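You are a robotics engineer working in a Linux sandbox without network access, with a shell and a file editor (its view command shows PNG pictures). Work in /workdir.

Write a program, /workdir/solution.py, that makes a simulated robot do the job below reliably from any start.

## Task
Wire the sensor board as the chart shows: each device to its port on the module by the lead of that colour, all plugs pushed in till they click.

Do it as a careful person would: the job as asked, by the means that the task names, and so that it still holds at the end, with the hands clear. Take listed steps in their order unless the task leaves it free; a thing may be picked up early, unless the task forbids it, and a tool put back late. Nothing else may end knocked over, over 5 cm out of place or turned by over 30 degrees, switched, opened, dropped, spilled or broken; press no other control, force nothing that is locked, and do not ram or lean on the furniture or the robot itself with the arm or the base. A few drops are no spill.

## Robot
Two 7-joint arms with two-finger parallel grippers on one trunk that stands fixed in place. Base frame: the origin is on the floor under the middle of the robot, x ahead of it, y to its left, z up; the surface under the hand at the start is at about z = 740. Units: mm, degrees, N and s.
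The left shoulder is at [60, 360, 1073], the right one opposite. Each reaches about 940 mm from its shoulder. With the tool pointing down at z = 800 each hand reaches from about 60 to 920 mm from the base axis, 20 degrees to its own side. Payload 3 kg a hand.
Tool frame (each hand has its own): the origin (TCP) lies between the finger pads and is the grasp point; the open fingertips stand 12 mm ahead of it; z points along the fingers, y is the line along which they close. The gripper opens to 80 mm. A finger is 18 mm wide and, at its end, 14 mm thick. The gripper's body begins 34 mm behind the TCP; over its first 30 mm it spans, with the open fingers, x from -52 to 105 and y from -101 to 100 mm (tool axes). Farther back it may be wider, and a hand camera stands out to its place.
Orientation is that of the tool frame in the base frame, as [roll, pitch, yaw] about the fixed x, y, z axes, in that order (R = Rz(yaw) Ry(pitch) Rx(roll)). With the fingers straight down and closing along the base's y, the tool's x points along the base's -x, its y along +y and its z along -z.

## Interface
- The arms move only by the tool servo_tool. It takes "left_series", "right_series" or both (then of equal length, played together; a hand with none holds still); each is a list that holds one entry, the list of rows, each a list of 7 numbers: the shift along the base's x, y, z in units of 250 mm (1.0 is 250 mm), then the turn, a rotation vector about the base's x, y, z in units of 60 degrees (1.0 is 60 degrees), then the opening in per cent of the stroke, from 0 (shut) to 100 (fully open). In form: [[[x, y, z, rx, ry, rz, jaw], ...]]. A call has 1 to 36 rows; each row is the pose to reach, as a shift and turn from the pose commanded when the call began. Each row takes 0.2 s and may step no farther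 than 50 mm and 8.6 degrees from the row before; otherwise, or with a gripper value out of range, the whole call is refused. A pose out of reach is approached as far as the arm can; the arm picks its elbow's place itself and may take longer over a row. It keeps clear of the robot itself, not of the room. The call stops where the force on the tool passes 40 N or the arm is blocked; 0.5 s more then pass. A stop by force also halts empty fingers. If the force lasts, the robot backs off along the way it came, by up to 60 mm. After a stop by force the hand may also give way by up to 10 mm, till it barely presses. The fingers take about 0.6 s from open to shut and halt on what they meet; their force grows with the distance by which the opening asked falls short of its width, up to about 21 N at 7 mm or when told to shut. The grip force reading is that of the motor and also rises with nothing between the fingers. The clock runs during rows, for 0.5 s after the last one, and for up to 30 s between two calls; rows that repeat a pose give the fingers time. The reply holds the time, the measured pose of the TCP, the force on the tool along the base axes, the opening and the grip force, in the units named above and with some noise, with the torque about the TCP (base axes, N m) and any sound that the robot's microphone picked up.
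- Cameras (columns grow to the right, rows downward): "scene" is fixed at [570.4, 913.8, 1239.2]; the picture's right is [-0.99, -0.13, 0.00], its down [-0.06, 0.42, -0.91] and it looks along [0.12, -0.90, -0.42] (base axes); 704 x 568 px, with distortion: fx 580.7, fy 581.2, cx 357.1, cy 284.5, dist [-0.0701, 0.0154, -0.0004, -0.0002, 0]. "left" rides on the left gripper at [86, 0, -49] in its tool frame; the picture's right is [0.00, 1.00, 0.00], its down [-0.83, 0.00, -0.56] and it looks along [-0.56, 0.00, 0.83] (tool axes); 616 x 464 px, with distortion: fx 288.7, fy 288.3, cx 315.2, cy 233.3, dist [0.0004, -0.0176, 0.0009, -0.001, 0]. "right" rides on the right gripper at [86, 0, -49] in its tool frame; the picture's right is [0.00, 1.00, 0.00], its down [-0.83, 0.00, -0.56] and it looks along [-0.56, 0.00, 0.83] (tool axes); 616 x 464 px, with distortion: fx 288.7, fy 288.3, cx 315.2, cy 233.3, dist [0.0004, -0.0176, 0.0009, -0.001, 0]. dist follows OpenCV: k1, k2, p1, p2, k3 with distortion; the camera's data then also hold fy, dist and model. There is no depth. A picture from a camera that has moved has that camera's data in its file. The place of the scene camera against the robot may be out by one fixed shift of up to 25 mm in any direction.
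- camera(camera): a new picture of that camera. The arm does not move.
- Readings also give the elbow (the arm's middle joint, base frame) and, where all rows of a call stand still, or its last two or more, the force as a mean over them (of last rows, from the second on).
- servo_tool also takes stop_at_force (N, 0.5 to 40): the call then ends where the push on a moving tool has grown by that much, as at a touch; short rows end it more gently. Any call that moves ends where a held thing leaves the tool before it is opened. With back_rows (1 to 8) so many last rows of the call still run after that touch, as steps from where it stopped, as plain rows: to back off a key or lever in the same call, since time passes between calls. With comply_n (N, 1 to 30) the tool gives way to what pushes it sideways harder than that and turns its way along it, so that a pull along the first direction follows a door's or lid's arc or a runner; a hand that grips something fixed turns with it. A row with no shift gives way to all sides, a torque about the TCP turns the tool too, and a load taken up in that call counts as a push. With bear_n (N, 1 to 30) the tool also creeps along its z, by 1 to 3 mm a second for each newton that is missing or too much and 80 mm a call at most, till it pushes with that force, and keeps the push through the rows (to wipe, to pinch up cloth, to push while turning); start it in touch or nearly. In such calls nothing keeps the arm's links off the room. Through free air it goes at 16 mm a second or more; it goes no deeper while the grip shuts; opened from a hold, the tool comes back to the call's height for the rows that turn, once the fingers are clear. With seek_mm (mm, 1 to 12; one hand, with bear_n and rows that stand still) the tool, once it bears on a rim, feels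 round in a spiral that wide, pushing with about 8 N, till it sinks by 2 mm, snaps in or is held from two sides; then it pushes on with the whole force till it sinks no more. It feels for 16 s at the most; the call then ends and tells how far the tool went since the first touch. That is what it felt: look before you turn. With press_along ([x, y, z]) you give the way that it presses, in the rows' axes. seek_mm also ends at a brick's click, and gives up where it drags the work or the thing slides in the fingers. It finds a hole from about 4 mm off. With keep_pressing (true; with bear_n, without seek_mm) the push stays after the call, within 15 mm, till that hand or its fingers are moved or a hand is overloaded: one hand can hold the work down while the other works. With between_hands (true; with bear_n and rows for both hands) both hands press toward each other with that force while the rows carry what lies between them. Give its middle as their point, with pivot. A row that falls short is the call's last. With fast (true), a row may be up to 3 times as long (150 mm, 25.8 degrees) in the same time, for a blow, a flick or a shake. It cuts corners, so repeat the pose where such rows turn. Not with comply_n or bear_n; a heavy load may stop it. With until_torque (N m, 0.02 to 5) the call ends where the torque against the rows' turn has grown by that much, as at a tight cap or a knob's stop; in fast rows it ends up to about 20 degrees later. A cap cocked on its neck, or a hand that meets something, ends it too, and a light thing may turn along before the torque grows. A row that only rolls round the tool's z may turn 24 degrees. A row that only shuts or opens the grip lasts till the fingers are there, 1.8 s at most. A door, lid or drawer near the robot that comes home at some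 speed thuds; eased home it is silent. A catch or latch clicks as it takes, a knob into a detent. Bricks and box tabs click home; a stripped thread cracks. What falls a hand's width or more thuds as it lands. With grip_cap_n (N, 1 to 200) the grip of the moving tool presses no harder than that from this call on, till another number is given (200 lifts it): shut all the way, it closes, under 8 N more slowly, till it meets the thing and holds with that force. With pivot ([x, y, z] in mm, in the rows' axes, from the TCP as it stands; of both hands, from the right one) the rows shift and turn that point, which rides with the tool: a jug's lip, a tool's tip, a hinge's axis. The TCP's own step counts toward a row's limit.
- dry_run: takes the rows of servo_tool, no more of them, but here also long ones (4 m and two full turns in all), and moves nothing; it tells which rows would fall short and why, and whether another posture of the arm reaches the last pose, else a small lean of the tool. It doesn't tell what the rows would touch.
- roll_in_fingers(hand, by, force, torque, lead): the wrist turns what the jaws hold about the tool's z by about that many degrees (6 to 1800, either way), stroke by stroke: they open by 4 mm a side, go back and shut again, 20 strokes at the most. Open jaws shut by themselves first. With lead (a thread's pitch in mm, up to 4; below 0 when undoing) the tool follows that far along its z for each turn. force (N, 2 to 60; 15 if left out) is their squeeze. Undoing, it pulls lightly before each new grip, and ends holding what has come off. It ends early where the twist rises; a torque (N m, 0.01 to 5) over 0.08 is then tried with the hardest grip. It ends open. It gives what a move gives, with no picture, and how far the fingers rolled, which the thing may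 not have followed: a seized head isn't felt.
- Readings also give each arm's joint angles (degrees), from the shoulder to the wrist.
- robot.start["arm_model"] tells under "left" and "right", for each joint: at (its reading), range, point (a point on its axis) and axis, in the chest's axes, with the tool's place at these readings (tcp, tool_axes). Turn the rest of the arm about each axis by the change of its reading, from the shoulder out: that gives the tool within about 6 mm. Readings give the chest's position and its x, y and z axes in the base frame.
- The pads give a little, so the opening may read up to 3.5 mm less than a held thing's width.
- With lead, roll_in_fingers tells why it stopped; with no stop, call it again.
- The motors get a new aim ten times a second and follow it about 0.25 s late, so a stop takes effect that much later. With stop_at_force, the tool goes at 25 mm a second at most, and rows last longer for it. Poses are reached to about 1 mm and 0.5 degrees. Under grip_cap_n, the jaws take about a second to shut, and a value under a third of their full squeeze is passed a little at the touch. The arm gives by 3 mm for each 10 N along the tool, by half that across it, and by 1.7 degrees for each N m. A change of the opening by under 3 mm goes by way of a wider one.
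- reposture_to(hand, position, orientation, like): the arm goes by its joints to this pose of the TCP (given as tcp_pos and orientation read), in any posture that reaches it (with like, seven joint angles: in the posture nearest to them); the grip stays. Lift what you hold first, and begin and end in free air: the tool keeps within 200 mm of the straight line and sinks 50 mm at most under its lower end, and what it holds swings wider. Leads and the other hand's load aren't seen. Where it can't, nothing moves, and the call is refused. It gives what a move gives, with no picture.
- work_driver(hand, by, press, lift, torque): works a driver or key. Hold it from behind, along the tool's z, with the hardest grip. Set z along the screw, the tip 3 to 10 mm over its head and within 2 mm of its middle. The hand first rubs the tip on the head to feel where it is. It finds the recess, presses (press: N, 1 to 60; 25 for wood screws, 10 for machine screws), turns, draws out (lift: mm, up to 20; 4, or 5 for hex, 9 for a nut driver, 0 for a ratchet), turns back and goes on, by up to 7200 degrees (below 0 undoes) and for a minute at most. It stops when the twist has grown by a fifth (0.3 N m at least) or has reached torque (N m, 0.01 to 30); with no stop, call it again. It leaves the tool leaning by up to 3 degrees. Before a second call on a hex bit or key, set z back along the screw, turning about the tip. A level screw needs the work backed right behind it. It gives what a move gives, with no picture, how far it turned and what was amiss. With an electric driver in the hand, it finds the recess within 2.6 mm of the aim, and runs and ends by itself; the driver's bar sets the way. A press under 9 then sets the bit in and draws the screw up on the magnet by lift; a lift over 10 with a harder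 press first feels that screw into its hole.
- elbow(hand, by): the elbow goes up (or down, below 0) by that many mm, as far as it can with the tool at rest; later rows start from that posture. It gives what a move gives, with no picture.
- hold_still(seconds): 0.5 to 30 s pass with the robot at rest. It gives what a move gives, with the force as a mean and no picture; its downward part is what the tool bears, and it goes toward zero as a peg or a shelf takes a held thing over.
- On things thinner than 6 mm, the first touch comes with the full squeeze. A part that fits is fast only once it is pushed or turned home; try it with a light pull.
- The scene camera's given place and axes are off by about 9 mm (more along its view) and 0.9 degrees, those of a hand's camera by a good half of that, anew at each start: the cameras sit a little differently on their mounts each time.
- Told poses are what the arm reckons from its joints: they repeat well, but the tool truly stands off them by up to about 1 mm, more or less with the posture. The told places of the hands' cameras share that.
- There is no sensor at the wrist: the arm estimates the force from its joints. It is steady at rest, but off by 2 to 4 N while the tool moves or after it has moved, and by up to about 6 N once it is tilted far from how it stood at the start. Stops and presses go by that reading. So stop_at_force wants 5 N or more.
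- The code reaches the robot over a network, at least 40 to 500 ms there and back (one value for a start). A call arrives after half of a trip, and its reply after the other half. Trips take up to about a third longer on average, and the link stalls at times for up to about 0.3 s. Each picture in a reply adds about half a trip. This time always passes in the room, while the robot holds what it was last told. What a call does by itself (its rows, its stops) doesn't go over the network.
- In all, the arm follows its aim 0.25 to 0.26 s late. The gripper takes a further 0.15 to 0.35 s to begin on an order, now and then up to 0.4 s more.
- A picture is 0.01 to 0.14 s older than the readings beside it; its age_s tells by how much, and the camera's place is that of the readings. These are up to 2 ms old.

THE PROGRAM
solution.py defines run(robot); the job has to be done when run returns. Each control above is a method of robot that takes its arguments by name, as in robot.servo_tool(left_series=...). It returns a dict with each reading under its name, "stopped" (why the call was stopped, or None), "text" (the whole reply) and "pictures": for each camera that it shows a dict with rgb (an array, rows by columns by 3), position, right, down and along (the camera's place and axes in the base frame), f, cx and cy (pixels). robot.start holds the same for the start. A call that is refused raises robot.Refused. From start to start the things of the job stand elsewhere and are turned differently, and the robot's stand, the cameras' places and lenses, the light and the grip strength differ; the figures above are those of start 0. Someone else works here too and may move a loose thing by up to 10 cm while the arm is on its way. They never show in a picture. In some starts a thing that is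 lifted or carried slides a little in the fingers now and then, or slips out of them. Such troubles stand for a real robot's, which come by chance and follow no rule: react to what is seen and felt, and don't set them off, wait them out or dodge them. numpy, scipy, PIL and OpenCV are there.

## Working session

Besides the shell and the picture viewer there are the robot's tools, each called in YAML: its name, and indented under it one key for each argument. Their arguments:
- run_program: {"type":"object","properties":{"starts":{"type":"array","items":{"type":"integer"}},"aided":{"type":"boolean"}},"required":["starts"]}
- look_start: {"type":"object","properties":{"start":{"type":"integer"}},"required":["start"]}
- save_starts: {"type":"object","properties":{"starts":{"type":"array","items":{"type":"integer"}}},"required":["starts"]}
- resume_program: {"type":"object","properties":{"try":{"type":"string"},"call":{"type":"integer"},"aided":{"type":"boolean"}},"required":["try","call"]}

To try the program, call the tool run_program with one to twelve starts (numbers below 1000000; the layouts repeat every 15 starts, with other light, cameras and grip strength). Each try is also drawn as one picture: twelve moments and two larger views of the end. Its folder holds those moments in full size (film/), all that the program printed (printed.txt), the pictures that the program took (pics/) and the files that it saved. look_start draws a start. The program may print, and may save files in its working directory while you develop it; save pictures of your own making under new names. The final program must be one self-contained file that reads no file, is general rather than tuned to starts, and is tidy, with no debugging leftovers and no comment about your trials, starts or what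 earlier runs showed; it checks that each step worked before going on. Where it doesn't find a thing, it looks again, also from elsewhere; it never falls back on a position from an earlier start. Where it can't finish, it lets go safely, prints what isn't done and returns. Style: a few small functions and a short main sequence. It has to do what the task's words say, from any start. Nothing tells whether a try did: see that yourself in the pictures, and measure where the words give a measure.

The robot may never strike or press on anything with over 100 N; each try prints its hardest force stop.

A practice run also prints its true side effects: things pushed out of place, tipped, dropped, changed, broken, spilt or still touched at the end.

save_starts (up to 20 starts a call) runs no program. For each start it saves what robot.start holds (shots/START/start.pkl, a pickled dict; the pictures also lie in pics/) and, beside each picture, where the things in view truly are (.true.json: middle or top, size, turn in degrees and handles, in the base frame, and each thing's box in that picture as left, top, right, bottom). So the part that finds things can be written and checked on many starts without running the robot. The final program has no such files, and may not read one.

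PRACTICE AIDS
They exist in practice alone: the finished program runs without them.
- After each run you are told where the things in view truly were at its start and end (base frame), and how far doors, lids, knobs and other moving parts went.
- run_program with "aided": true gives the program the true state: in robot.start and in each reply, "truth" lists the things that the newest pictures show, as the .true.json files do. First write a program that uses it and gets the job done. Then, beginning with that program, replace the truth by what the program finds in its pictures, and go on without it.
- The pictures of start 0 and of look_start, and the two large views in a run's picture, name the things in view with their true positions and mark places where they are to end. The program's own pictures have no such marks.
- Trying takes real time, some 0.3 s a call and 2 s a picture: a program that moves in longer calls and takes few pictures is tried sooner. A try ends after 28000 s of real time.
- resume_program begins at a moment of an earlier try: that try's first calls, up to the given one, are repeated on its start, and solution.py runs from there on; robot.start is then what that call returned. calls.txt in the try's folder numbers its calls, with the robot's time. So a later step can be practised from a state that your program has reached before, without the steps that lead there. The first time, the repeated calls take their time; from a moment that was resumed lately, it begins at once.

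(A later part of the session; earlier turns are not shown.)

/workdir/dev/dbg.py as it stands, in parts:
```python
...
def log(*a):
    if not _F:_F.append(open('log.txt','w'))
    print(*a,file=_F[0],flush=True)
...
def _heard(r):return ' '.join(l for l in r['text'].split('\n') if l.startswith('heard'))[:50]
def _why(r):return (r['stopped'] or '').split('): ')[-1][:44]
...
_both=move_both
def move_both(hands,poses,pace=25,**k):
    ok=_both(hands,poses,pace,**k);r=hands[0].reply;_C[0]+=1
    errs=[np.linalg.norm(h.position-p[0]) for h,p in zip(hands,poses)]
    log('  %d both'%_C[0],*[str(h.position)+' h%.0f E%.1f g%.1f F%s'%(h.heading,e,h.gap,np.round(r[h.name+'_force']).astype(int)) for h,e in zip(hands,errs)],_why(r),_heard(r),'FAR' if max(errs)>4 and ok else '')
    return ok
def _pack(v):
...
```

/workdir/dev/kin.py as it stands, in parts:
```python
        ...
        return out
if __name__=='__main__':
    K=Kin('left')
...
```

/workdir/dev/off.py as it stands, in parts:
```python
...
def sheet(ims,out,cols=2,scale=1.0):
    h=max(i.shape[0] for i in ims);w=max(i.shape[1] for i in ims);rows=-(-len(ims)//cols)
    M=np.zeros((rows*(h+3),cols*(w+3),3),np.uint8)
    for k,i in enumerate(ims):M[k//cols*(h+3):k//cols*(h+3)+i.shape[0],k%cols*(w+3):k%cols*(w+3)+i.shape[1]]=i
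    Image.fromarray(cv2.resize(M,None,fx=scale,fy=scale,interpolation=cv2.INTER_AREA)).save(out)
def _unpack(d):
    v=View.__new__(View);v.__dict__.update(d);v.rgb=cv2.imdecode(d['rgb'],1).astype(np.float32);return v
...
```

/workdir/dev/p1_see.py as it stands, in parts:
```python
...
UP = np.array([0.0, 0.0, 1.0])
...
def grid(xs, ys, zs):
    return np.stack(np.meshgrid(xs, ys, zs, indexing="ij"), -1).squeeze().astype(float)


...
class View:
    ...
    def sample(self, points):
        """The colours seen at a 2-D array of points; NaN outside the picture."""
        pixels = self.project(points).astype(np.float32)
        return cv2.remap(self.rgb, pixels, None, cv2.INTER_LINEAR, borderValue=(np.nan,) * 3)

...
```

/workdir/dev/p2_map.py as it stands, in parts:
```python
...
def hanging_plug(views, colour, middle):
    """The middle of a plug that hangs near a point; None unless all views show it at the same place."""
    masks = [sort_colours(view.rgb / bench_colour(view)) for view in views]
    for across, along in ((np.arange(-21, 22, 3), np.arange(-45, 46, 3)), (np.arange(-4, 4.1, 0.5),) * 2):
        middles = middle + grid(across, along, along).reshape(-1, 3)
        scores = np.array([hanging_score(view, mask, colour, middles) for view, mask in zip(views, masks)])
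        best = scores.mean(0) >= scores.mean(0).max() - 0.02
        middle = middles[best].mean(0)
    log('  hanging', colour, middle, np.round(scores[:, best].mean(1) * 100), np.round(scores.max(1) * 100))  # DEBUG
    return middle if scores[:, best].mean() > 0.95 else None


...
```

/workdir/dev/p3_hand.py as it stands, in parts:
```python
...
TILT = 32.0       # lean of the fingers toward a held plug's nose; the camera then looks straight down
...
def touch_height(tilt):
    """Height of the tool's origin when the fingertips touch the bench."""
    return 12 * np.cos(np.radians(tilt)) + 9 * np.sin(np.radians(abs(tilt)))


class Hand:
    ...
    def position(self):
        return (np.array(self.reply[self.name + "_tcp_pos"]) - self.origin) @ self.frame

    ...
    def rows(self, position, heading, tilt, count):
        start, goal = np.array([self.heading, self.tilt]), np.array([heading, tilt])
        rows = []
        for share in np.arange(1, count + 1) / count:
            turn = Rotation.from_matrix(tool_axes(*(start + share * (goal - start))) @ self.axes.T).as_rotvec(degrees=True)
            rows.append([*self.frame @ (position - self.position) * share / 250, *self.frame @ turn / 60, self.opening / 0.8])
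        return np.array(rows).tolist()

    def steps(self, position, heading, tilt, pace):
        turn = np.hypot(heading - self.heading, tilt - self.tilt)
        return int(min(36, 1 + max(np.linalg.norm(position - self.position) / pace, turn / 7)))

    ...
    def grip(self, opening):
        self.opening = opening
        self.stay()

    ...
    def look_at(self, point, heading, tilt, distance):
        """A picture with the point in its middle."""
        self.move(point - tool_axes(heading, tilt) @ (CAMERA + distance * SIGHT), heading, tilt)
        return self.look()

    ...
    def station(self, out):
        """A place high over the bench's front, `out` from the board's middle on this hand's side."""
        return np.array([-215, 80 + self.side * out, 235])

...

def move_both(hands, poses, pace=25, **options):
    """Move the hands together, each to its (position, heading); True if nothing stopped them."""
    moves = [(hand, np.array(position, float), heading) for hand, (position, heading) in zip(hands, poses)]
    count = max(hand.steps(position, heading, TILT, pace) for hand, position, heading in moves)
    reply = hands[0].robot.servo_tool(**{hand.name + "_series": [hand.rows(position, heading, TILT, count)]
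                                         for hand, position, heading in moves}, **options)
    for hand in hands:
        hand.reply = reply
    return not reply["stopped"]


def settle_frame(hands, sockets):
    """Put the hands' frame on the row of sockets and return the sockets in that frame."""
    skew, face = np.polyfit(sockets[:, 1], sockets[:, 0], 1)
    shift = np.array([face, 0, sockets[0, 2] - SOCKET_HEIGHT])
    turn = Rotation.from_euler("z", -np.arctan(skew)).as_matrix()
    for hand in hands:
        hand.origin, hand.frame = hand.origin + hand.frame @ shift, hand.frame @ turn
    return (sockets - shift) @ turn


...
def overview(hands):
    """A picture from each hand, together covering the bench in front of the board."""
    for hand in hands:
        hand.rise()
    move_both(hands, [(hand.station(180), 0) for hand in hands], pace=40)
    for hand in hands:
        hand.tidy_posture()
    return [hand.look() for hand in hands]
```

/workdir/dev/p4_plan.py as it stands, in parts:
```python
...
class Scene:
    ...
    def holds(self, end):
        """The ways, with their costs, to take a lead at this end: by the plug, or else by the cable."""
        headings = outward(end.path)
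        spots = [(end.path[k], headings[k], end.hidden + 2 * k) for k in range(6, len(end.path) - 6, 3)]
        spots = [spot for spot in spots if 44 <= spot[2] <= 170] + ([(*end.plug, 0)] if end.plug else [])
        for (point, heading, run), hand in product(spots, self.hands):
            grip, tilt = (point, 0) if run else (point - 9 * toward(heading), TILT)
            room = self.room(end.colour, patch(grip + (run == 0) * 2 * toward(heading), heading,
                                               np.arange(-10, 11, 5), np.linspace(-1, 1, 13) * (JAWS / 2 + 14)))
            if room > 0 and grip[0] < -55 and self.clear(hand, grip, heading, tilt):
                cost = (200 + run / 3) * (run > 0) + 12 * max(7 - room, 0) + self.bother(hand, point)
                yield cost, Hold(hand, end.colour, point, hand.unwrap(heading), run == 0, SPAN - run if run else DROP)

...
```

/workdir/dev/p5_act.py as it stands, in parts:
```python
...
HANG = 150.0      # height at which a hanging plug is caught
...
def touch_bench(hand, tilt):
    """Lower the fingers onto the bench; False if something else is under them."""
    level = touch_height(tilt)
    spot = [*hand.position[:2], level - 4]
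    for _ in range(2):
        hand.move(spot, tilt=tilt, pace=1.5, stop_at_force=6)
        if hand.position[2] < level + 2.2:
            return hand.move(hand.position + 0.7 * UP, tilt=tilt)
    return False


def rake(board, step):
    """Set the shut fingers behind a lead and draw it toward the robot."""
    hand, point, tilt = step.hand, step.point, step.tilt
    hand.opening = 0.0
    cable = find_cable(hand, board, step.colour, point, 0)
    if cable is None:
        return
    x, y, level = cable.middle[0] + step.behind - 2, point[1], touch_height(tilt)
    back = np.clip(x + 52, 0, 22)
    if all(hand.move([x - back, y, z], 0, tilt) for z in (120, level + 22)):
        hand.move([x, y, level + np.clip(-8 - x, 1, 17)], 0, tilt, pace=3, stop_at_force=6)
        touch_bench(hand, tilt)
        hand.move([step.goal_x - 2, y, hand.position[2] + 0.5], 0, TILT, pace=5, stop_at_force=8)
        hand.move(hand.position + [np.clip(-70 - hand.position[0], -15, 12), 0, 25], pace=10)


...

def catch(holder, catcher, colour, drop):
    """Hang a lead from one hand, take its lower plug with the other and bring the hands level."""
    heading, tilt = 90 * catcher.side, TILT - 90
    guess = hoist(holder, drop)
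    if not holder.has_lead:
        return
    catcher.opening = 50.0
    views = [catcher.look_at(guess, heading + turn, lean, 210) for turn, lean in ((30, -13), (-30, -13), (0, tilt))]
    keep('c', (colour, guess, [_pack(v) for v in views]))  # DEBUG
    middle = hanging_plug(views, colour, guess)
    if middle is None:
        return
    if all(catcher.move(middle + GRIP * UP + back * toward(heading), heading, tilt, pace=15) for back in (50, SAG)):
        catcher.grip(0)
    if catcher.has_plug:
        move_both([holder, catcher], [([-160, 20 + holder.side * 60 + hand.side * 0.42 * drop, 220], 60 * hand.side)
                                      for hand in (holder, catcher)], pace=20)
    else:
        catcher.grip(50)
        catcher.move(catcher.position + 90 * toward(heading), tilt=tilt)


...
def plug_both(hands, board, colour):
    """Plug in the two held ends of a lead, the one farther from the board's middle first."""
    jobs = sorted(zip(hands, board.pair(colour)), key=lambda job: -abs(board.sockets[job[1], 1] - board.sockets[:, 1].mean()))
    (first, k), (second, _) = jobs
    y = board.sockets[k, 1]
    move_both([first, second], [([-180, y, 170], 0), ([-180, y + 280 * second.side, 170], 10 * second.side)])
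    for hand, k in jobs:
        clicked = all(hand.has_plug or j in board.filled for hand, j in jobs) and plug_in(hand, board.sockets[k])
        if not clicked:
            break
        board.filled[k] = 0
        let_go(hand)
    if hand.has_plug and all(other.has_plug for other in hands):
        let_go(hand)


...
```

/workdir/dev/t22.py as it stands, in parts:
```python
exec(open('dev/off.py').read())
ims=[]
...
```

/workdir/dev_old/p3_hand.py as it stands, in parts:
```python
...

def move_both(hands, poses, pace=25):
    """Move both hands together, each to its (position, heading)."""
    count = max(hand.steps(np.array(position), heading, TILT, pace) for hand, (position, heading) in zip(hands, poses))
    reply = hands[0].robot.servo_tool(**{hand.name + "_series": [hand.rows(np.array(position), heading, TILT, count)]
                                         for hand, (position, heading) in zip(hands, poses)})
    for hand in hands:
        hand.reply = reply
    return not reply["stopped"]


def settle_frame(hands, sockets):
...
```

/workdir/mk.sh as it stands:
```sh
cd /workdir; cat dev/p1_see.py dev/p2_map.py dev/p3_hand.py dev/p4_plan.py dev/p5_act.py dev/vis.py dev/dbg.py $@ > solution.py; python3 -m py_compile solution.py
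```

View /workdir/v/a.png

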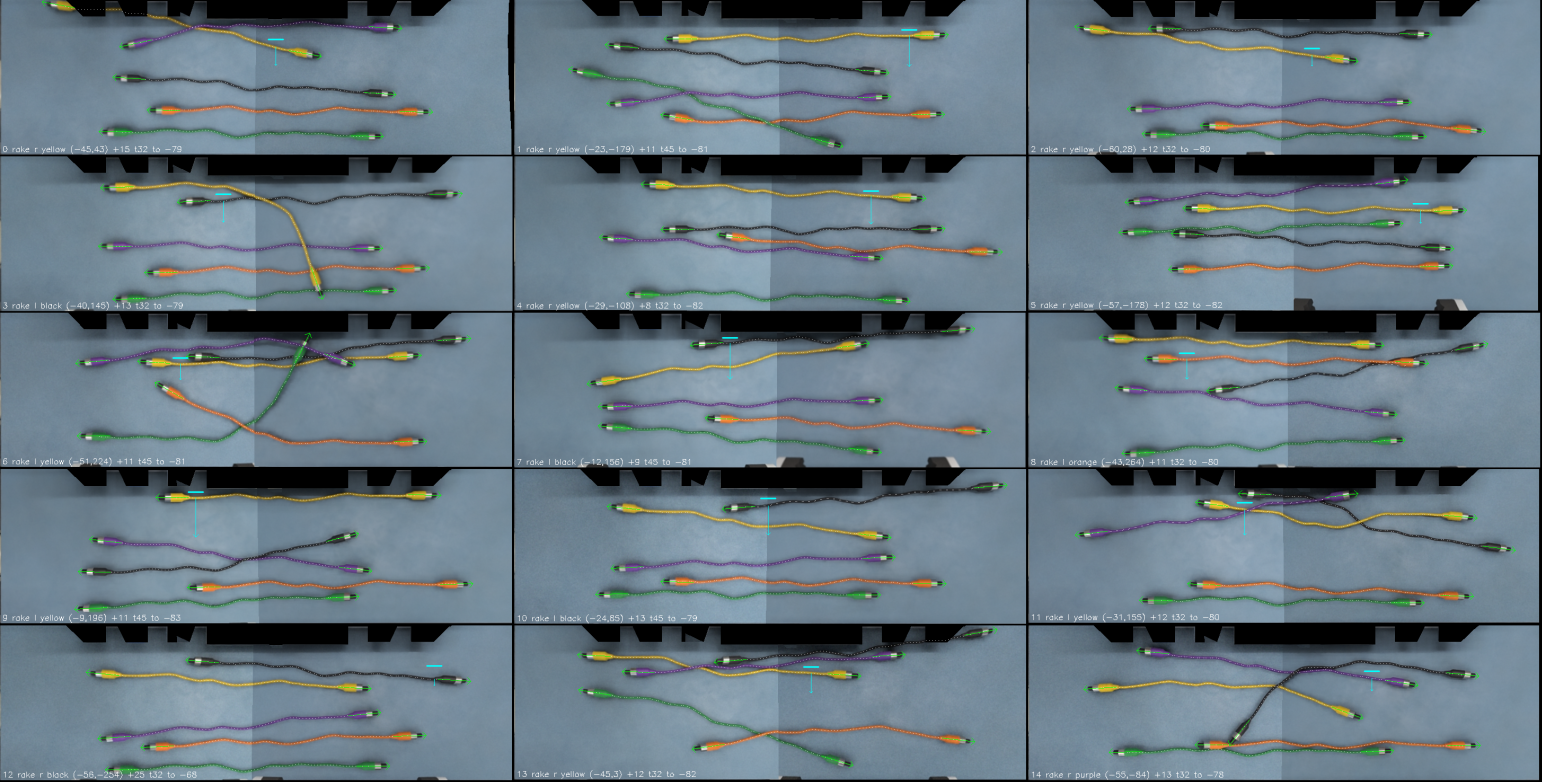

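```bash
cd /workdir; python3 - <<'EOF'
s=open('dev/p2_map.py').read()
s=s.replace('''    return middle if scores[:, best].mean() > 0.95 else None''','''    fits = scores[:, best].mean(1)
    return middle if fits.mean() > 0.6 and (scores.max(1) - fits).max() < 0.2 else None''')
open('dev/p2_map.py','w').write(s)
s=open('dev/p3_hand.py').read()
a=s.index('def move_both');b=s.index('def settle_frame')
s=s[:a]+'''def move_both(hands, poses, pace=25):
    """Move the hands together, each to its (position, heading, tilt)."""
    moves = [(hand, np.array(position, float), *turn) for hand, (position, *turn) in zip(hands, poses)]
    count = max(hand.steps(*pose, pace) for hand, *pose in moves)
    reply = hands[0].robot.servo_tool(**{hand.name + "_series": [hand.rows(*pose, count)] for hand, *pose in moves})
    for hand in hands:
        hand.reply = reply


'''+s[b:]
s=s.replace("[(hand.station(180), 0) for hand in hands]","[(hand.station(180), 0, TILT) for hand in hands]")
open('dev/p3_hand.py','w').write(s)
s=open('dev/p4_plan.py').read()
s=s.replace("44 <= spot[2] <= 170","44 <= spot[2] <= 115")
open('dev/p4_plan.py','w').write(s)
s=open('dev/p5_act.py').read()
s=s.replace('''    views = [catcher.look_at(guess, heading + turn, lean, 210) for turn, lean in ((30, -13), (-30, -13), (0, tilt))]''','''    views = [catcher.look_at(guess, heading + turn, lean, away)
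             for turn, lean, away in ((30, -20, 240), (-30, -20, 240), (0, tilt, 190))]''')
a=s.index("        move_both([holder, catcher], [([-160");b=s.index("    else:\n        catcher.grip(50)")
s=s[:a]+'''        level(holder, catcher, drop)
'''+s[b:]
s=s.replace('''def catch(holder''','''def level(holder, catcher, drop):
    """Bring the hands side by side from one over the other, with the lead slack between them."""
    side = holder.side
    middle = np.array([-160, 20 + 100 * side, HANG])
    move_both([holder, catcher], [(middle + drop * np.array([0, 0.3 * side, 0.62]), 90 * side, TILT),
                                  (middle - drop * np.array([0, 0.3 * side, 0]), -90 * side, -30)], pace=20)
    move_both([holder, catcher], [(middle + [0, 0.39 * drop * hand.side - 60 * side, 60], 10 * hand.side, TILT)
                                  for hand in (holder, catcher)], pace=20)


def catch(holder''')
s=s.replace("[([-180, y, 170], 0), ([-180, y + 280 * second.side, 170], 10 * second.side)]","[([-180, y, 170], 0, TILT), ([-180, y + 280 * second.side, 170], 10 * second.side, TILT)]")
s=s.replace("    x, y, level = cable","    x, y, low = cable").replace("(120, level + 22)","(120, low + 22)").replace("[x, y, level + np.clip","[x, y, low + np.clip")
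s=s.replace('''    level = touch_height(tilt)
    spot = [*hand.position[:2], level - 4]''','''    low = touch_height(tilt)
    spot = [*hand.position[:2], low - 4]''').replace("< level + 2.2","< low + 2.2")
open('dev/p5_act.py','w').write(s)
s=open('dev/dbg.py').read()
s=s.replace("ok=_both(hands,poses,pace,**k);r=hands[0].reply;","_both(hands,poses,pace);r=hands[0].reply;ok=not r['stopped'];").replace("_why(r),_heard(r),'FAR' if max(errs)>4 and ok else '')\n    return ok","_why(r),_heard(r),'FAR' if max(errs)>4 and ok else '','ELBOW%d'%r['left_elbow'][1] if r['left_elbow'][1]>610 else '')")
open('dev/dbg.py','w').write(s)
EOF
sh mk.sh; python3 -m pyflakes solution.py 2>&1 | head
```

```text
python3.13: No module named pyflakes
```

run_program:
  starts: [0,1,3,6]

```text
start 0: the program ran to its end; ended at 2298 s after 913 calls; force stops 1, the hardest at 40 N; side effects: none; picture: runs/018_start0/film.png
truly, at the start (base frame, mm): yellow lead middle [762.0, 215.0, 743.0]; yellow plug middle [797.0, 444.0, 747.0], turned 158.0 degrees; yellow plug middle [708.0, -11.0, 747.0], turned 155.0 degrees; green lead middle [557.0, 108.0, 743.0]; green plug middle [560.0, 340.0, 747.0], turned 166.0 degrees; green plug middle [553.0, -124.0, 747.0], turned 165.0 degrees; purple lead middle [758.0, 74.0, 744.0]; purple plug middle [727.0, 304.0, 747.0], turned 13.0 degrees; purple plug middle [756.0, -158.0, 747.0], turned 179.0 degrees; orange lead middle [601.0, 20.0, 743.0]; orange plug middle [601.0, 252.0, 747.0], turned 155.0 degrees; orange plug middle [599.0, -213.0, 747.0], turned 167.0 degrees; black lead middle [647.0, 84.0, 743.0]; black plug middle [660.0, 316.0, 747.0], turned 164.0 degrees; black plug middle [633.0, -148.0, 747.0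], turned 162.0 degrees
truly, at the end (base frame, mm): yellow lead middle [645.0, 244.0, 767.0]; yellow plug middle [747.0, 375.0, 791.0], turned 91.0 degrees; yellow plug middle [747.0, 108.0, 791.0], turned 86.0 degrees; green lead middle [631.0, 213.0, 760.0]; green plug middle [747.0, 302.0, 789.0], turned 45.0 degrees; green plug middle [747.0, 149.0, 789.0], turned 122.0 degrees; purple lead middle [641.0, 107.0, 761.0]; purple plug middle [747.0, 231.0, 789.0], turned -89.0 degrees; purple plug middle [747.0, -18.0, 790.0], turned -94.0 degrees; orange lead middle [634.0, -45.0, 762.0]; orange plug middle [747.0, 65.0, 789.0], turned 36.0 degrees; orange plug middle [747.0, -145.0, 790.0], turned 97.0 degrees; black lead middle [628.0, -143.0, 764.0]; black plug middle [747.0, -60.0, 790.0], turned -63.0 degrees; black plug middle [747.0, -220.0, 790.0], turned 103.0 degrees

start 1: the program ran to its end; ended at 1386 s after 577 calls; force stops 0; side effects: none; picture: runs/018_start1/film.png
truly, at the start (base frame, mm): yellow lead middle [740.0, 16.0, 743.0]; yellow plug middle [736.0, 248.0, 747.0], turned 156.0 degrees; yellow plug middle [742.0, -217.0, 747.0], turned 168.0 degrees; green lead middle [615.0, 198.0, 744.0]; green plug middle [672.0, 422.0, 747.0], turned 151.0 degrees; green plug middle [543.0, -23.0, 747.0], turned -180.0 degrees; purple lead middle [629.0, 122.0, 744.0]; purple plug middle [617.0, 353.0, 747.0], turned 5.0 degrees; purple plug middle [626.0, -111.0, 747.0], turned -179.0 degrees; orange lead middle [586.0, 23.0, 743.0]; orange plug middle [588.0, 254.0, 747.0], turned 141.0 degrees; orange plug middle [594.0, -210.0, 747.0], turned 163.0 degrees; black lead middle [698.0, 123.0, 743.0]; black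 plug middle [721.0, 355.0, 747.0], turned 162.0 degrees; black plug middle [674.0, -108.0, 747.0], turned 160.0 degrees
truly, at the end (base frame, mm): yellow lead middle [642.0, 242.0, 770.0]; yellow plug middle [747.0, 374.0, 791.0], turned 95.0 degrees; yellow plug middle [747.0, 108.0, 790.0], turned 87.0 degrees; green lead middle [629.0, 229.0, 763.0]; green plug middle [748.0, 303.0, 790.0], turned 117.0 degrees; green plug middle [747.0, 150.0, 790.0], turned -46.0 degrees; purple lead middle [640.0, 108.0, 763.0]; purple plug middle [748.0, 231.0, 790.0], turned -90.0 degrees; purple plug middle [747.0, -18.0, 790.0], turned -90.0 degrees; orange lead middle [634.0, -43.0, 764.0]; orange plug middle [747.0, 66.0, 790.0], turned 109.0 degrees; orange plug middle [747.0, -145.0, 790.0], turned -138.0 degrees; black lead middle [632.0, -149.0, 765.0]; black plug middle [747.0, -60.0, 790.0], turned 89.0 degrees; black plug middle [747.0, -220.0, 791.0], turned 91.0 degrees

start 3: the program ran to its end; ended at 3167 s after 1379 calls; force stops 2, the hardest at 40 N; side effects: none; picture: runs/018_start3/film.png
truly, at the start (base frame, mm): yellow lead middle [718.0, 119.0, 745.0]; yellow plug middle [749.0, 339.0, 747.0], turned -179.0 degrees; yellow plug middle [574.0, -31.0, 748.0], turned -77.0 degrees; green lead middle [549.0, 86.0, 743.0]; green plug middle [541.0, 318.0, 747.0], turned 168.0 degrees; green plug middle [556.0, -147.0, 747.0], turned 170.0 degrees; purple lead middle [639.0, 111.0, 743.0]; purple plug middle [640.0, 344.0, 747.0], turned 149.0 degrees; purple plug middle [636.0, -121.0, 747.0], turned 168.0 degrees; orange lead middle [595.0, 27.0, 743.0]; orange plug middle [591.0, 259.0, 747.0], turned 153.0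 degrees; orange plug middle [598.0, -206.0, 747.0], turned 170.0 degrees; black lead middle [731.0, -33.0, 743.0]; black plug middle [723.0, 199.0, 747.0], turned 165.0 degrees; black plug middle [737.0, -266.0, 747.0], turned 165.0 degrees; thumb nut middle [610.0, -495.0, 753.0], turned -90.0 degrees
truly, at the end (base frame, mm): yellow lead middle [646.0, 244.0, 763.0]; yellow plug middle [747.0, 108.0, 790.0], turned -83.0 degrees; yellow plug middle [747.0, 375.0, 790.0], turned -89.0 degrees; green lead middle [631.0, 230.0, 758.0]; green plug middle [747.0, 303.0, 790.0], turned 104.0 degrees; green plug middle [747.0, 150.0, 789.0], turned 126.0 degrees; purple lead middle [640.0, 108.0, 763.0]; purple plug middle [747.0, 231.0, 790.0], turned 66.0 degrees; purple plug middle [747.0, -18.0, 790.0], turned -142.0 degrees; orange lead middle [633.0, -40.0, 763.0]; orange plug middle [746.0, 66.0, 791.0], turned -110.0 degrees; orange plug middle [747.0, -145.0, 789.0], turned -170.0 degrees; black lead middle [628.0, -140.0, 769.0]; black plug middle [747.0, -221.0, 789.0], turned -92.0 degrees; black plug middle [746.0, -60.0, 789.0], turned -83.0 degrees

start 6: the program ran to its end; ended at 1642 s after 675 calls; force stops 0; side effects: none; picture: runs/018_start6/film.png
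truly, at the start (base frame, mm): yellow lead middle [716.0, 38.0, 743.0]; yellow plug middle [714.0, 271.0, 747.0], turned 147.0 degrees; yellow plug middle [726.0, -194.0, 747.0], turned 165.0 degrees; green lead middle [601.0, 160.0, 745.0]; green plug middle [576.0, 382.0, 747.0], turned 177.0 degrees; green plug middle [735.0, -5.0, 751.0], turned 55.0 degrees; purple lead middle [740.0, 153.0, 750.0]; purple plug middle [716.0, 384.0, 747.0], turned 5.0 degrees; purple plug middle [719.0, -74.0, 750.0], turned 172.0 degrees; orange lead middle [585.0, 26.0, 744.0]; orange plug middle [660.0, 242.0, 747.0], turned 140.0 degrees; orange plug middle [566.0, -203.0, 747.0], turned 175.0 degrees; black lead middle [736.0, -51.0, 744.0]; black plug middle [725.0, 181.0, 747.0], turned 177.0 degrees; black plug middle [757.0, -283.0, 747.0], turned 2.0 degrees
truly, at the end (base frame, mm): yellow lead middle [643.0, 239.0, 766.0]; yellow plug middle [748.0, 375.0, 790.0], turned -88.0 degrees; yellow plug middle [747.0, 108.0, 789.0], turned 154.0 degrees; green lead middle [630.0, 217.0, 761.0]; green plug middle [748.0, 303.0, 790.0], turned 80.0 degrees; green plug middle [747.0, 150.0, 789.0], turned 119.0 degrees; purple lead middle [638.0, 108.0, 769.0]; purple plug middle [747.0, 230.0, 790.0], turned -94.0 degrees; purple plug middle [747.0, -18.0, 789.0], turned -88.0 degrees; orange lead middle [633.0, -38.0, 763.0]; orange plug middle [747.0, 66.0, 790.0], turned 103.0 degrees; orange plug middle [747.0, -144.0, 789.0], turned -175.0 degrees; black lead middle [629.0, -147.0, 765.0]; black plug middle [747.0, -60.0, 791.0], turned 128.0 degrees; black plug middle [747.0, -220.0, 791.0], turned 18.0 degrees
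```

```bash
cd /workdir; cat > lg.py <<'EOF'
import sys,re,glob
# compact story of a run: steps, catches, insertions, sounds
for R in sorted(glob.glob('/workdir/runs/'+sys.argv[1])):
    out=R.split('/')[-1]
    for l in open(R+'/log.txt'):
        w=l.split()
        if l.startswith('STEP'):
            t=re.sub(r'call \d+ t\d+ ','',l[5:].strip());out+='\n'+re.sub(r' (h-?\d+ d\d+|\+\d+ t\d+.*)$','',t)+':'
            continue
        if l.startswith('LOOK'):continue
        if w[0]=='hanging':
            n=[float(x) for x in re.findall(r'-?\d+\.\d*',l)];f=n[3:6];m=n[6:9]
            out+=' C' if sum(f)/3>60 and max(b-a for a,b in zip(f,m))<20 else ' c(%d,%d)'%(sum(f)/3,max(b-a for a,b in zip(f,m)));continue
        if w[0]=='NOTE':out+=' ['+' '.join(w[1:])+']';continue
        if w[0]=='repost':continue
        h=l.partition('heard:')[2]
        for s,t in(('snap','+'),('pop','POP'),('thud','THUD')):
            if s in h:out+=' '+t+(w[0] if t!='+' else '')
        if 'snap' not in h and ('sank' in l or 'spiral' in l or 'felt' in l):out+=' x'+w[0]
        for s in('FAR','passed','blocked','left the','ELBOW'):
            if s in l:out+=' %s%s%s'%(s.replace(' the',''),w[0],w[1][0])
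    print(out)
EOF
python3 lg.py '018*'
```

```text
018_start0
1 rake r yellow (-46,44):
2 rake r purple (-9,-107):
3 hold l black plug (-103,318): c(96,25) c(91,21) c(100,22) C + +
4 hold l orange plug (-163,252): C + +
5 hold l green plug (-203,343): C + +
6 rake r purple (-90,-115):
7 hold r purple plug (-170,-162): C FAR282l FAR285l FAR288l C FAR315l FAR318l FAR321l C FAR348l FAR351l FAR352l C FAR379l FAR382l FAR383l
8 hold l purple cable (-170,226): c(66,31) C THUD432 C x455 x458 passed461l C FAR488l FAR491l FAR494l THUD500
9 hold l purple plug (-74,238): c(35,4) c(28,17) c(28,25) c(29,17)
10 hold r purple plug (-166,54): c(56,37) c(52,34) c(56,30) c(56,24) ELBOW624l ELBOW625r ELBOW626r ELBOW627r ELBOW628r ELBOW629r ELBOW630r
11 hold r purple plug (-159,-323): C FAR665l + +
12 rake r yellow (-108,28):
13 rake l yellow (-137,74):
14 rake l yellow (-161,73):
15 rake r yellow (-163,-19):
16 rake r yellow (-72,10):
17 rake l yellow (-56,177):
18 rake l yellow (-56,89):
19 rake r yellow (-78,28):
20 rake l yellow (-56,277):
21 hold l yellow cable (-134,328): C THUD822 c(63,29) C x856 FAR859l x862 C x889 x892 + +
22 DONE t2295:
018_start1
1 rake r yellow (-23,-179):
2 hold l purple plug (-148,357): C + +
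3 hold r green plug (-218,-21): C + +
4 hold r orange plug (-171,-213): C + x186 +
5 rake r yellow (-92,-180):
6 hold r yellow plug (-185,-228): C + +
7 hold r black cable (-131,-53): c(42,39) c(44,30) c(35,28) ELBOW302l ELBOW303r ELBOW304r ELBOW305r ELBOW306r c(34,17) ELBOW313l ELBOW314r ELBOW315r ELBOW316r ELBOW317r ELBOW318r ELBOW319r
8 hold r black plug (-146,-377):
9 hold r black plug (-146,-377): c(47,19) c(32,22) c(31,19) c(33,34) ELBOW383l ELBOW384r ELBOW385r ELBOW386r ELBOW387r ELBOW388r ELBOW389r
10 hold r black plug (-149,-318): c(40,22) c(43,15) c(38,25) c(39,18) ELBOW446l ELBOW447r ELBOW448r ELBOW449r ELBOW450r ELBOW451r ELBOW452r
11 hold l black plug (-202,33): c(51,50) c(63,42) c(56,33) c(57,30)
12 hold l black plug (-160,451): c(60,12) x550 + x562 x565 +
13 DONE t1383:
018_start3
1 rake l black (-39,144):
2 hold l green plug (-224,320): C C + +
3 hold l yellow plug (-206,104): C + +
4 hold r purple plug (-128,-118): C + +
5 hold r orange plug (-167,-190): C + +
6 rake r black (-27,-255):
7 rake r black (-52,-221):
8 hold r black plug (-174,-268): c(34,32) c(40,33) c(54,17) c(40,26) ELBOW339l ELBOW340r ELBOW341r ELBOW342r ELBOW343r ELBOW344r ELBOW345r
9 hold r black plug (-158,-326): left359r
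10 hold r black plug (-223,-368): c(46,23) c(41,15) c(34,6) c(35,12) ELBOW418l ELBOW419r ELBOW420r ELBOW421r ELBOW422r ELBOW423r ELBOW424r
11 hold r black plug (-164,-329): c(47,18) c(44,20) c(42,26) c(43,19) ELBOW482l ELBOW483r ELBOW484r ELBOW485r ELBOW486r ELBOW487r ELBOW488r
12 hold r black cable (-154,-278): c(19,12) c(35,45) c(39,37) ELBOW535l ELBOW536r ELBOW537r ELBOW538r ELBOW539r c(41,15) ELBOW546l ELBOW547r ELBOW548r ELBOW549r ELBOW550r ELBOW551r ELBOW552r
13 hold r black plug (-160,-378):
14 hold r black plug (-160,-378):
15 hold r black cable (-140,-317): c(42,28) c(44,17) c(48,19) ELBOW613l ELBOW614r ELBOW615r ELBOW616r ELBOW617r c(46,19) ELBOW624l ELBOW625r ELBOW626r ELBOW627r ELBOW628r ELBOW629r ELBOW630r
16 hold r black cable (-165,-308): c(37,18) c(38,7) c(35,7) ELBOW676l ELBOW677r ELBOW678r ELBOW679r ELBOW680r c(37,11) ELBOW687l ELBOW688r ELBOW689r ELBOW690r ELBOW691r ELBOW692r ELBOW693r
17 hold r black cable (-136,-355): c(29,19) c(58,22) c(54,18) ELBOW739l ELBOW740r ELBOW741r ELBOW742r ELBOW743r C THUD755 THUD758
18 hold r black plug (-66,-295): c(28,15) c(4,27) c(9,11) ELBOW805l ELBOW806r ELBOW807r ELBOW808r ELBOW809r c(8,16) ELBOW816l ELBOW817r ELBOW818r ELBOW819r ELBOW820r ELBOW821r ELBOW822r
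19 hold r black cable (-165,-253): c(46,21) c(49,11) c(42,21) ELBOW868l ELBOW869r ELBOW870r ELBOW871r ELBOW872r c(40,21) ELBOW879l ELBOW880r ELBOW881r ELBOW882r ELBOW883r ELBOW884r ELBOW885r
20 hold l black plug (-181,38): c(43,15) c(44,16) c(45,22) c(44,15)
21 hold l black plug (-165,447): c(15,19) c(37,20) c(25,29) c(19,24)
22 hold l black plug (-142,70): c(23,17) c(36,29) c(22,10) c(42,23)
23 hold l black plug (-166,429): c(38,17) c(10,26) c(18,17) c(36,9)
24 hold l black plug (-159,427): c(46,16) c(47,15) c(41,37) c(47,14)
25 hold l black plug (-171,466): c(52,10) c(51,17) c(49,15) c(57,18)
26 hold l black plug (-164,498): c(56,16) C x1313 passed1316r passed1319r c(57,25) C x1357 + x1369 +
27 DONE t3167:
018_start6
1 rake l purple (-43,338):
2 rake l black (-45,120):
3 hold r orange plug (-199,-206): C + x105 +
4 hold l green plug (-173,391): C + +
5 rake l purple (-81,332):
6 hold l purple plug (-187,379): C FAR208l FAR211l FAR214l C FAR241l FAR244l FAR245l C x272 x275 FAR278l C FAR305l FAR308l FAR311l THUD317
7 hold l yellow plug (-152,246): C + +
8 hold l purple plug (-192,348): C FAR401l FAR404l FAR407l C FAR434l FAR437l FAR438l C FAR465l FAR468l FAR469l C FAR496l FAR497l
9 hold l purple plug (-67,251): C + +
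10 rake l black (-89,130):
11 rake l black (-114,93):
12 rake l black (-152,116):
13 rake r black (-57,-166):
14 hold r black plug (-81,-258): c(54,25) C x654 + +
15 DONE t1640:
```

```bash
cd /workdir; sh_() { awk -v a=$2 -v b=$3 '$1+0>=a && $1+0<=b' runs/$1/log.txt | sed -E 's/  +/ /g; s/the force on the tool changed by as much as/touch/' | cut -c1-150; }; sh_ 018_start0 276 290; echo; sh_ 018_start0 452 463; echo; sh_ 018_start3 1308 1320;echo; sh_ 018_start3 356 361; echo; sh_ 018_start3 335 340; cat > ln.sh <<'EOF'
awk -v a=$2 -v b=$3 '$1+0>=a && $1+0<=b' /workdir/runs/$1/log.txt | sed -E 's/  +/ /g; s/the force on the tool changed by as much as/touch/; s/it sank and bears again, or is held from two/sank/' | cut -c1-${4:-140}
EOF
```

```text
 276 both [-160.7 -186.3 210.3] h-10 E0.8 g13.9 F[ 4 -2 0] [-159.7 145.9 209.4] h10 E1.0 g13.9 F[ 0 -1 0] 
 277 both [-179.2 229.9 170.2] h0 E0.9 g13.9 F[ 1 -1 1] [-179.4 -49.9 170. ] h-10 E0.6 g13.9 F[ 4 -3 -1] 
 278 l [-100.4 231. 119.5] h-0 E0.8 F [ 0 -1 0] g13.9 q [-147 -29 164 131 18 -9 -179] 
 280 l [-57.3 230.1 58.3] h-0 E0.8 F [1 1 2] g13.9 q [-154 -42 165 119 -4 -11 -158] 
 281 l [-43.2 231.5 57.2] h0 E1.4 F [0 0 3] g13.9 q [-156 -43 165 116 -15 -9 -149] 
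 282 l [-36.7 232.2 57.1] h0 E6.5 F [0 0 0] g13.9 q [-157 -43 165 114 -19 -8 -145] FAR 
 283 l [-55.5 229.5 55.1] h0 E1.8 F [ 0 -1 0] g13.9 q [-154 -42 161 117 -28 -10 -136] 
 284 l [-45.2 229.7 54.7] h-0 E1.4 F [0 1 1] g13.9 q [-156 -43 163 115 -28 -10 -137] 
 285 l [-33.6 230.8 58.1] h0 E12.1 F [-3 2 -1] g13.9 q [-158 -44 164 112 -29 -8 -136] FAR 
 286 l [-55.6 228. 61.6] h-0 E2.9 F [ 0 -3 3] g13.9 q [-154 -42 160 117 -29 -10 -135] 
 287 l [-43.9 231.4 60.8] h-0 E1.0 F [0 1 1] g13.9 q [-157 -42 163 115 -30 -8 -135] 
 288 l [-38.1 231.8 60.3] h-0 E5.8 F [0 0 2] g13.9 q [-158 -43 164 114 -30 -8 -136] FAR 
 289 l [-79.2 229.6 58.3] h-0 E1.3 F [1 0 2] g13.9 q [-150 -40 157 122 -30 -13 -133] 
 290 l [-79.1 229.7 58.1] h-0 E0.2 F [ 0 -1 1] g27.9 q [-150 -41 157 122 -30 -13 -133] 

 453 l [-56.9 230.6 57.3] h0 E0.4 F [0 0 0] g13.9 q [ -32 51 42 109 -105 26 -94] 
 454 l [-43.9 230.4 57.7] h0 E0.1 F [0 0 2] g13.9 q [ -31 52 42 106 -103 26 -96] 
 455 l [-24.1 230.8 50.6] h0 E21.0 F [-2 1 2] g13.9 q [ -28 55 40 101 -92 28 -106] it sank and bears again, or is held from two 
 456 l [-56.7 230.1 54.5] h-0 E0.4 F [0 0 1] g13.9 q [ -29 50 39 108 -103 24 -93] 
 457 l [-44.2 230.2 54.2] h-0 E0.5 F [ 1 -2 1] g13.9 q [ -28 51 38 106 -103 23 -95] 
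 458 l [-22.3 229.8 53.5] h0 E21.9 F [ 1 -1 1] g13.9 q [ -28 54 40 101 -90 26 -108] it sank and bears again, or is held from two 
 459 l [-56.6 230. 60.4] h0 E0.6 F [ 0 -2 1] g13.9 q [ -28 48 38 108 -102 23 -93] 
 460 l [-44.1 230.1 60.5] h-0 E0.4 F [0 1 3] g13.9 q [ -28 50 38 106 -100 23 -96] 
 461 l [-16.5 232.1 62.9] h0 E27.8 F [-13 3 8] g14.3 q [ -27 53 38 101 -92 24 -105] the force on the tool passed its limit at 40 
 462 l [-80.5 229.7 56.9] h0 E1.1 F [1 0 2] g14.3 q [ -28 46 36 112 -105 22 -88] 
 463 l [-80.5 229.5 56.8] h0 E0.2 F [ 0 -1 2] g28.2 q [ -27 46 36 112 -105 22 -88] 

 1308 both [-179.8 -220.3 169.4] h0 E0.7 g14.0 F[-1 1 -2] [-180.4 60. 170.2] h10 E0.4 g14.0 F[ 1 2 -2] 
 1309 r [ -99.8 -219.6 119.4] h0 E0.5 F [-2 0 -3] g14.0 q [ -48 50 62 121 -106 37 -96] 
 1311 r [ -57.3 -219.7 57. ] h0 E0.8 F [-2 -1 -3] g14.0 q [ -41 61 55 110 -110 37 -97] 
 1312 r [ -43.9 -220.7 58.4] h0 E1.0 F [-2 -2 -2] g14.0 q [ -40 62 54 107 -109 37 -99] 
 1313 r [ -14. -214.9 57.8] h-0 E30.5 F [-2 -1 -4] g14.2 q [ -35 62 51 101 -113 34 -95] it sank and bears again, or is held from two 
 1314 r [ -56.4 -218.7 54.1] h-0 E1.6 F [-2 0 -3] g14.2 q [ -38 58 52 109 -110 34 -95] 
 1315 r [ -44.2 -220.4 54.2] h-0 E0.5 F [-3 0 -4] g14.2 q [ -37 59 51 106 -108 34 -97] 
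 1316 r [ -13.6 -224.5 53.3] h0 E30.9 F [-6 0 -1] g14.2 q [ -35 62 48 100 -103 29 -102] the force on the tool passed its limit at 40 
 1317 r [ -56.8 -220.5 60.1] h-0 E0.7 F [-2 1 -3] g14.2 q [ -36 55 48 109 -107 31 -95] 
 1318 r [ -43.2 -219.9 59.8] h-0 E1.1 F [-4 1 -2] g14.2 q [ -35 56 48 106 -106 32 -97] 
 1319 r [ -13.5 -224.7 58.5] h-0 E30.1 F [-3 0 -2] g14.2 q [ -33 59 47 100 -102 31 -102] the force on the tool passed its limit at 40 
 1320 r [ -79.6 -219.6 57.4] h-0 E0.7 F [ 0 1 -1] g14.2 q [ -36 52 48 113 -110 31 -90] 

 356 r [-167.5 -317. 15.6] h-39 E4.7 F [-2 -1 -2] g22.0 q [ -41 45 46 128 -110 47 -51] touch 
 357 r [-167.4 -317. 16.2] h-39 E0.1 F [-3 -1 -2] g22.0 q [ -41 45 46 128 -110 47 -52] 
 358 r [-167.4 -317.2 15.8] h-39 E0.4 F [-3 -1 -2] g14.0 q [ -41 45 46 128 -110 47 -52] 
 359 r [-168. -316.7 101.1] h-38 E88.9 F [-1 0 -2] g0.0 q [-48 32 54 133 -97 42 -59] the held thing left the tool; the commanded 
 360 r [-168.3 -317.6 163.9] h-39 E1.5 F [-1 -1 -4] g0.0 q [-55 21 62 136 -84 38 -68] 
 361 r [-214.3 -249.2 234.7] h-0 E1.1 F [-1 0 -1] g0.0 q [ -34 -7 43 153 -30 0 -140] 

 335 l [-91.4 -78.5 274.6] h60 E0.4 F [1 2 1] g50.0 q [ -6 61 67 66 -35 76 -72] 
 337 l [-140.2 -59.5 190.4] h90 E0.6 F [4 3 0] g50.0 q [-33 76 72 110 -31 19 -58] 
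 339 l [-214.9 380.1 235.1] h-0 E0.2 F [ 1 2 -2] g50.0 q [-105 53 97 148 -94 40 -122] ELBOW618
 340 r [-159.8 -20.2 470.7] h-90 E0.8 F [-1 1 -1] g14.0 q [ 19 44 51 43 -58 127 -49] ELBOW618
```

```bash
cd /workdir; cat > dev/t23.py <<'EOF'
exec(open('dev/off.py').read())
import sys
def strips(f):
    c,g,vs=pickle.load(open(f,'rb'));o=[]
    for d in vs:
        v=_unpack(d);e=(g-v.position)*[1,1,0];e/=np.linalg.norm(e);a=np.cross(UP,e)
        P=g+np.arange(60,-50,-.75)[:,None,None]*UP+np.arange(-24,24,.75)[None,:,None]*a
        im=np.nan_to_num(v.sample(P)).astype(np.uint8).copy();cv2.circle(im,(32,80),1,(255,0,0),-1);o.append(im)
    im=np.hstack(o);cv2.putText(im,f.split('start')[1].replace('.pkl',''),(1,140),0,.4,(255,255,255),1);return im
if __name__=='__main__':
    fs=sum((sorted(glob.glob('runs/'+p)) for p in sys.argv[1:]),[])
    sheet([strips(f) for f in fs],'v/a.png',8,1)
EOF
python3 dev/t23.py '018_start0/c0[3489]*' '018_start0/c10*' '018_start1/c0[79]*' '018_start1/c11*' '018_start3/c0[28]*' '018_start3/c2[25]*'
```

```text
(no output)
```

View /workdir/v/a.png

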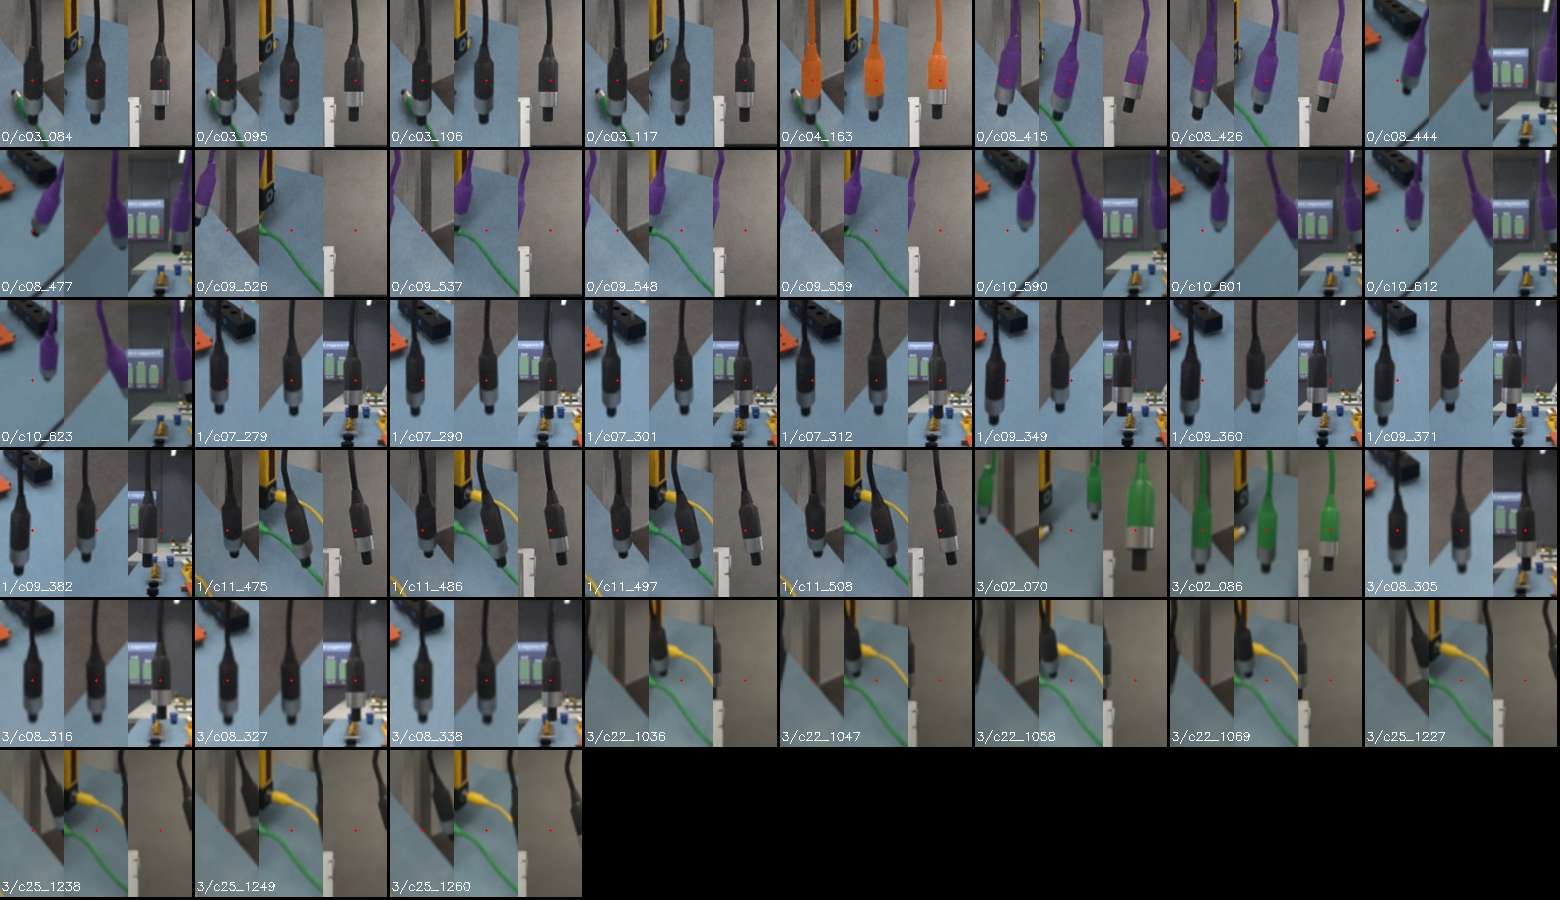

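```bash
cd /workdir; sed -n '280,283p' runs/018_start0/calls.txt | tr '\n' ';'; echo; for a in "018_start1 184 189" "018_start6 103 108" "018_start1 548 553" "018_start1 560 568" "018_start6 652 657"; do sh ln.sh $a | grep -E "sank|snap|spiral" | cut -c1-125; done; cat > dev/t17.py <<'EOF'
exec(open('dev/off.py').read())
import sys
ims=[]
for f in sum((sorted(glob.glob('runs/'+p)) for p in sys.argv[1:]),[]):
    d,pos,ax,c=pickle.load(open(f,'rb'));v=_unpack(d)
    P=pos+grid(np.arange(50,-25,-.4),np.arange(20,-20,-.4),[-8.4]);im=np.nan_to_num(v.sample(P)).astype(np.uint8).copy()
    cv2.line(im,(20,31),(80,31),(255,0,0),1);cv2.putText(im,f.split('start')[1].replace('.pkl','')+c[0],(1,182),0,.38,(255,255,255),1);ims.append(im)
sheet(ims,'v/a.png',15,1)
EOF
python3 dev/t17.py '018_start[016]/h*' '018_start3/h2*'
```

```text
280 618.2 s servo_tool;281 619.9 s servo_tool;282 632.7 s servo_tool;283 634.1 s servo_tool;
 186 l [-29.7 65.6 60.7] h0 E14.4 F [-2 0 -1] g13.6 q [ -9 57 39 93 -90 34 -96] sank 
 189 l [-26.1 65.4 60.4] h0 E18.3 F [-1 0 -2] g13.6 q [ -8 57 37 92 -88 34 -97] sank heard: snap 
 105 l [-28.7 65.7 60.1] h0 E15.4 F [-2 -2 2] g13.9 q [ -9 57 39 92 -89 35 -97] sank 
 108 l [-26.9 66. 59.4] h-0 E17.8 F [-6 -1 2] g13.9 q [ -8 57 38 92 -88 33 -98] sank heard: snap 
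 550 r [ -31.9 -219.9 55.4] h-1 E12.4 F [ 0 -2 2] g14.0 q [ -33 57 47 104 -102 31 -100] sank 
 553 r [ -28.6 -220.3 54.5] h-1 E15.5 F [ 2 0 -2] g14.0 q [ -31 56 45 103 -102 29 -98] sank heard: snap 
 562 l [-30.4 -60.3 59.8] h-0 E13.4 F [ 0 -2 -1] g13.6 q [ 3 68 45 76 -89 45 -99] sank 
 565 l [-29.6 -60.3 59.4] h-0 E16.0 F [-2 0 0] g13.6 q [ 4 68 43 75 -88 44 -99] sank 
 568 l [-25.3 -59.9 56.3] h-0 E20.3 F [-1 -1 -2] g13.6 q [ 5 67 40 74 -86 42 -98] sank heard: snap 
 654 r [ -28.9 -219.8 62.8] h-1 E16.7 F [-1 1 -2] g13.9 q [ -31 55 45 103 -94 30 -104] sank 
 657 r [ -25.7 -220.5 60.5] h0 E19.8 F [-2 0 0] g13.9 q [ -29 54 41 102 -97 26 -101] sank heard: snap 
```

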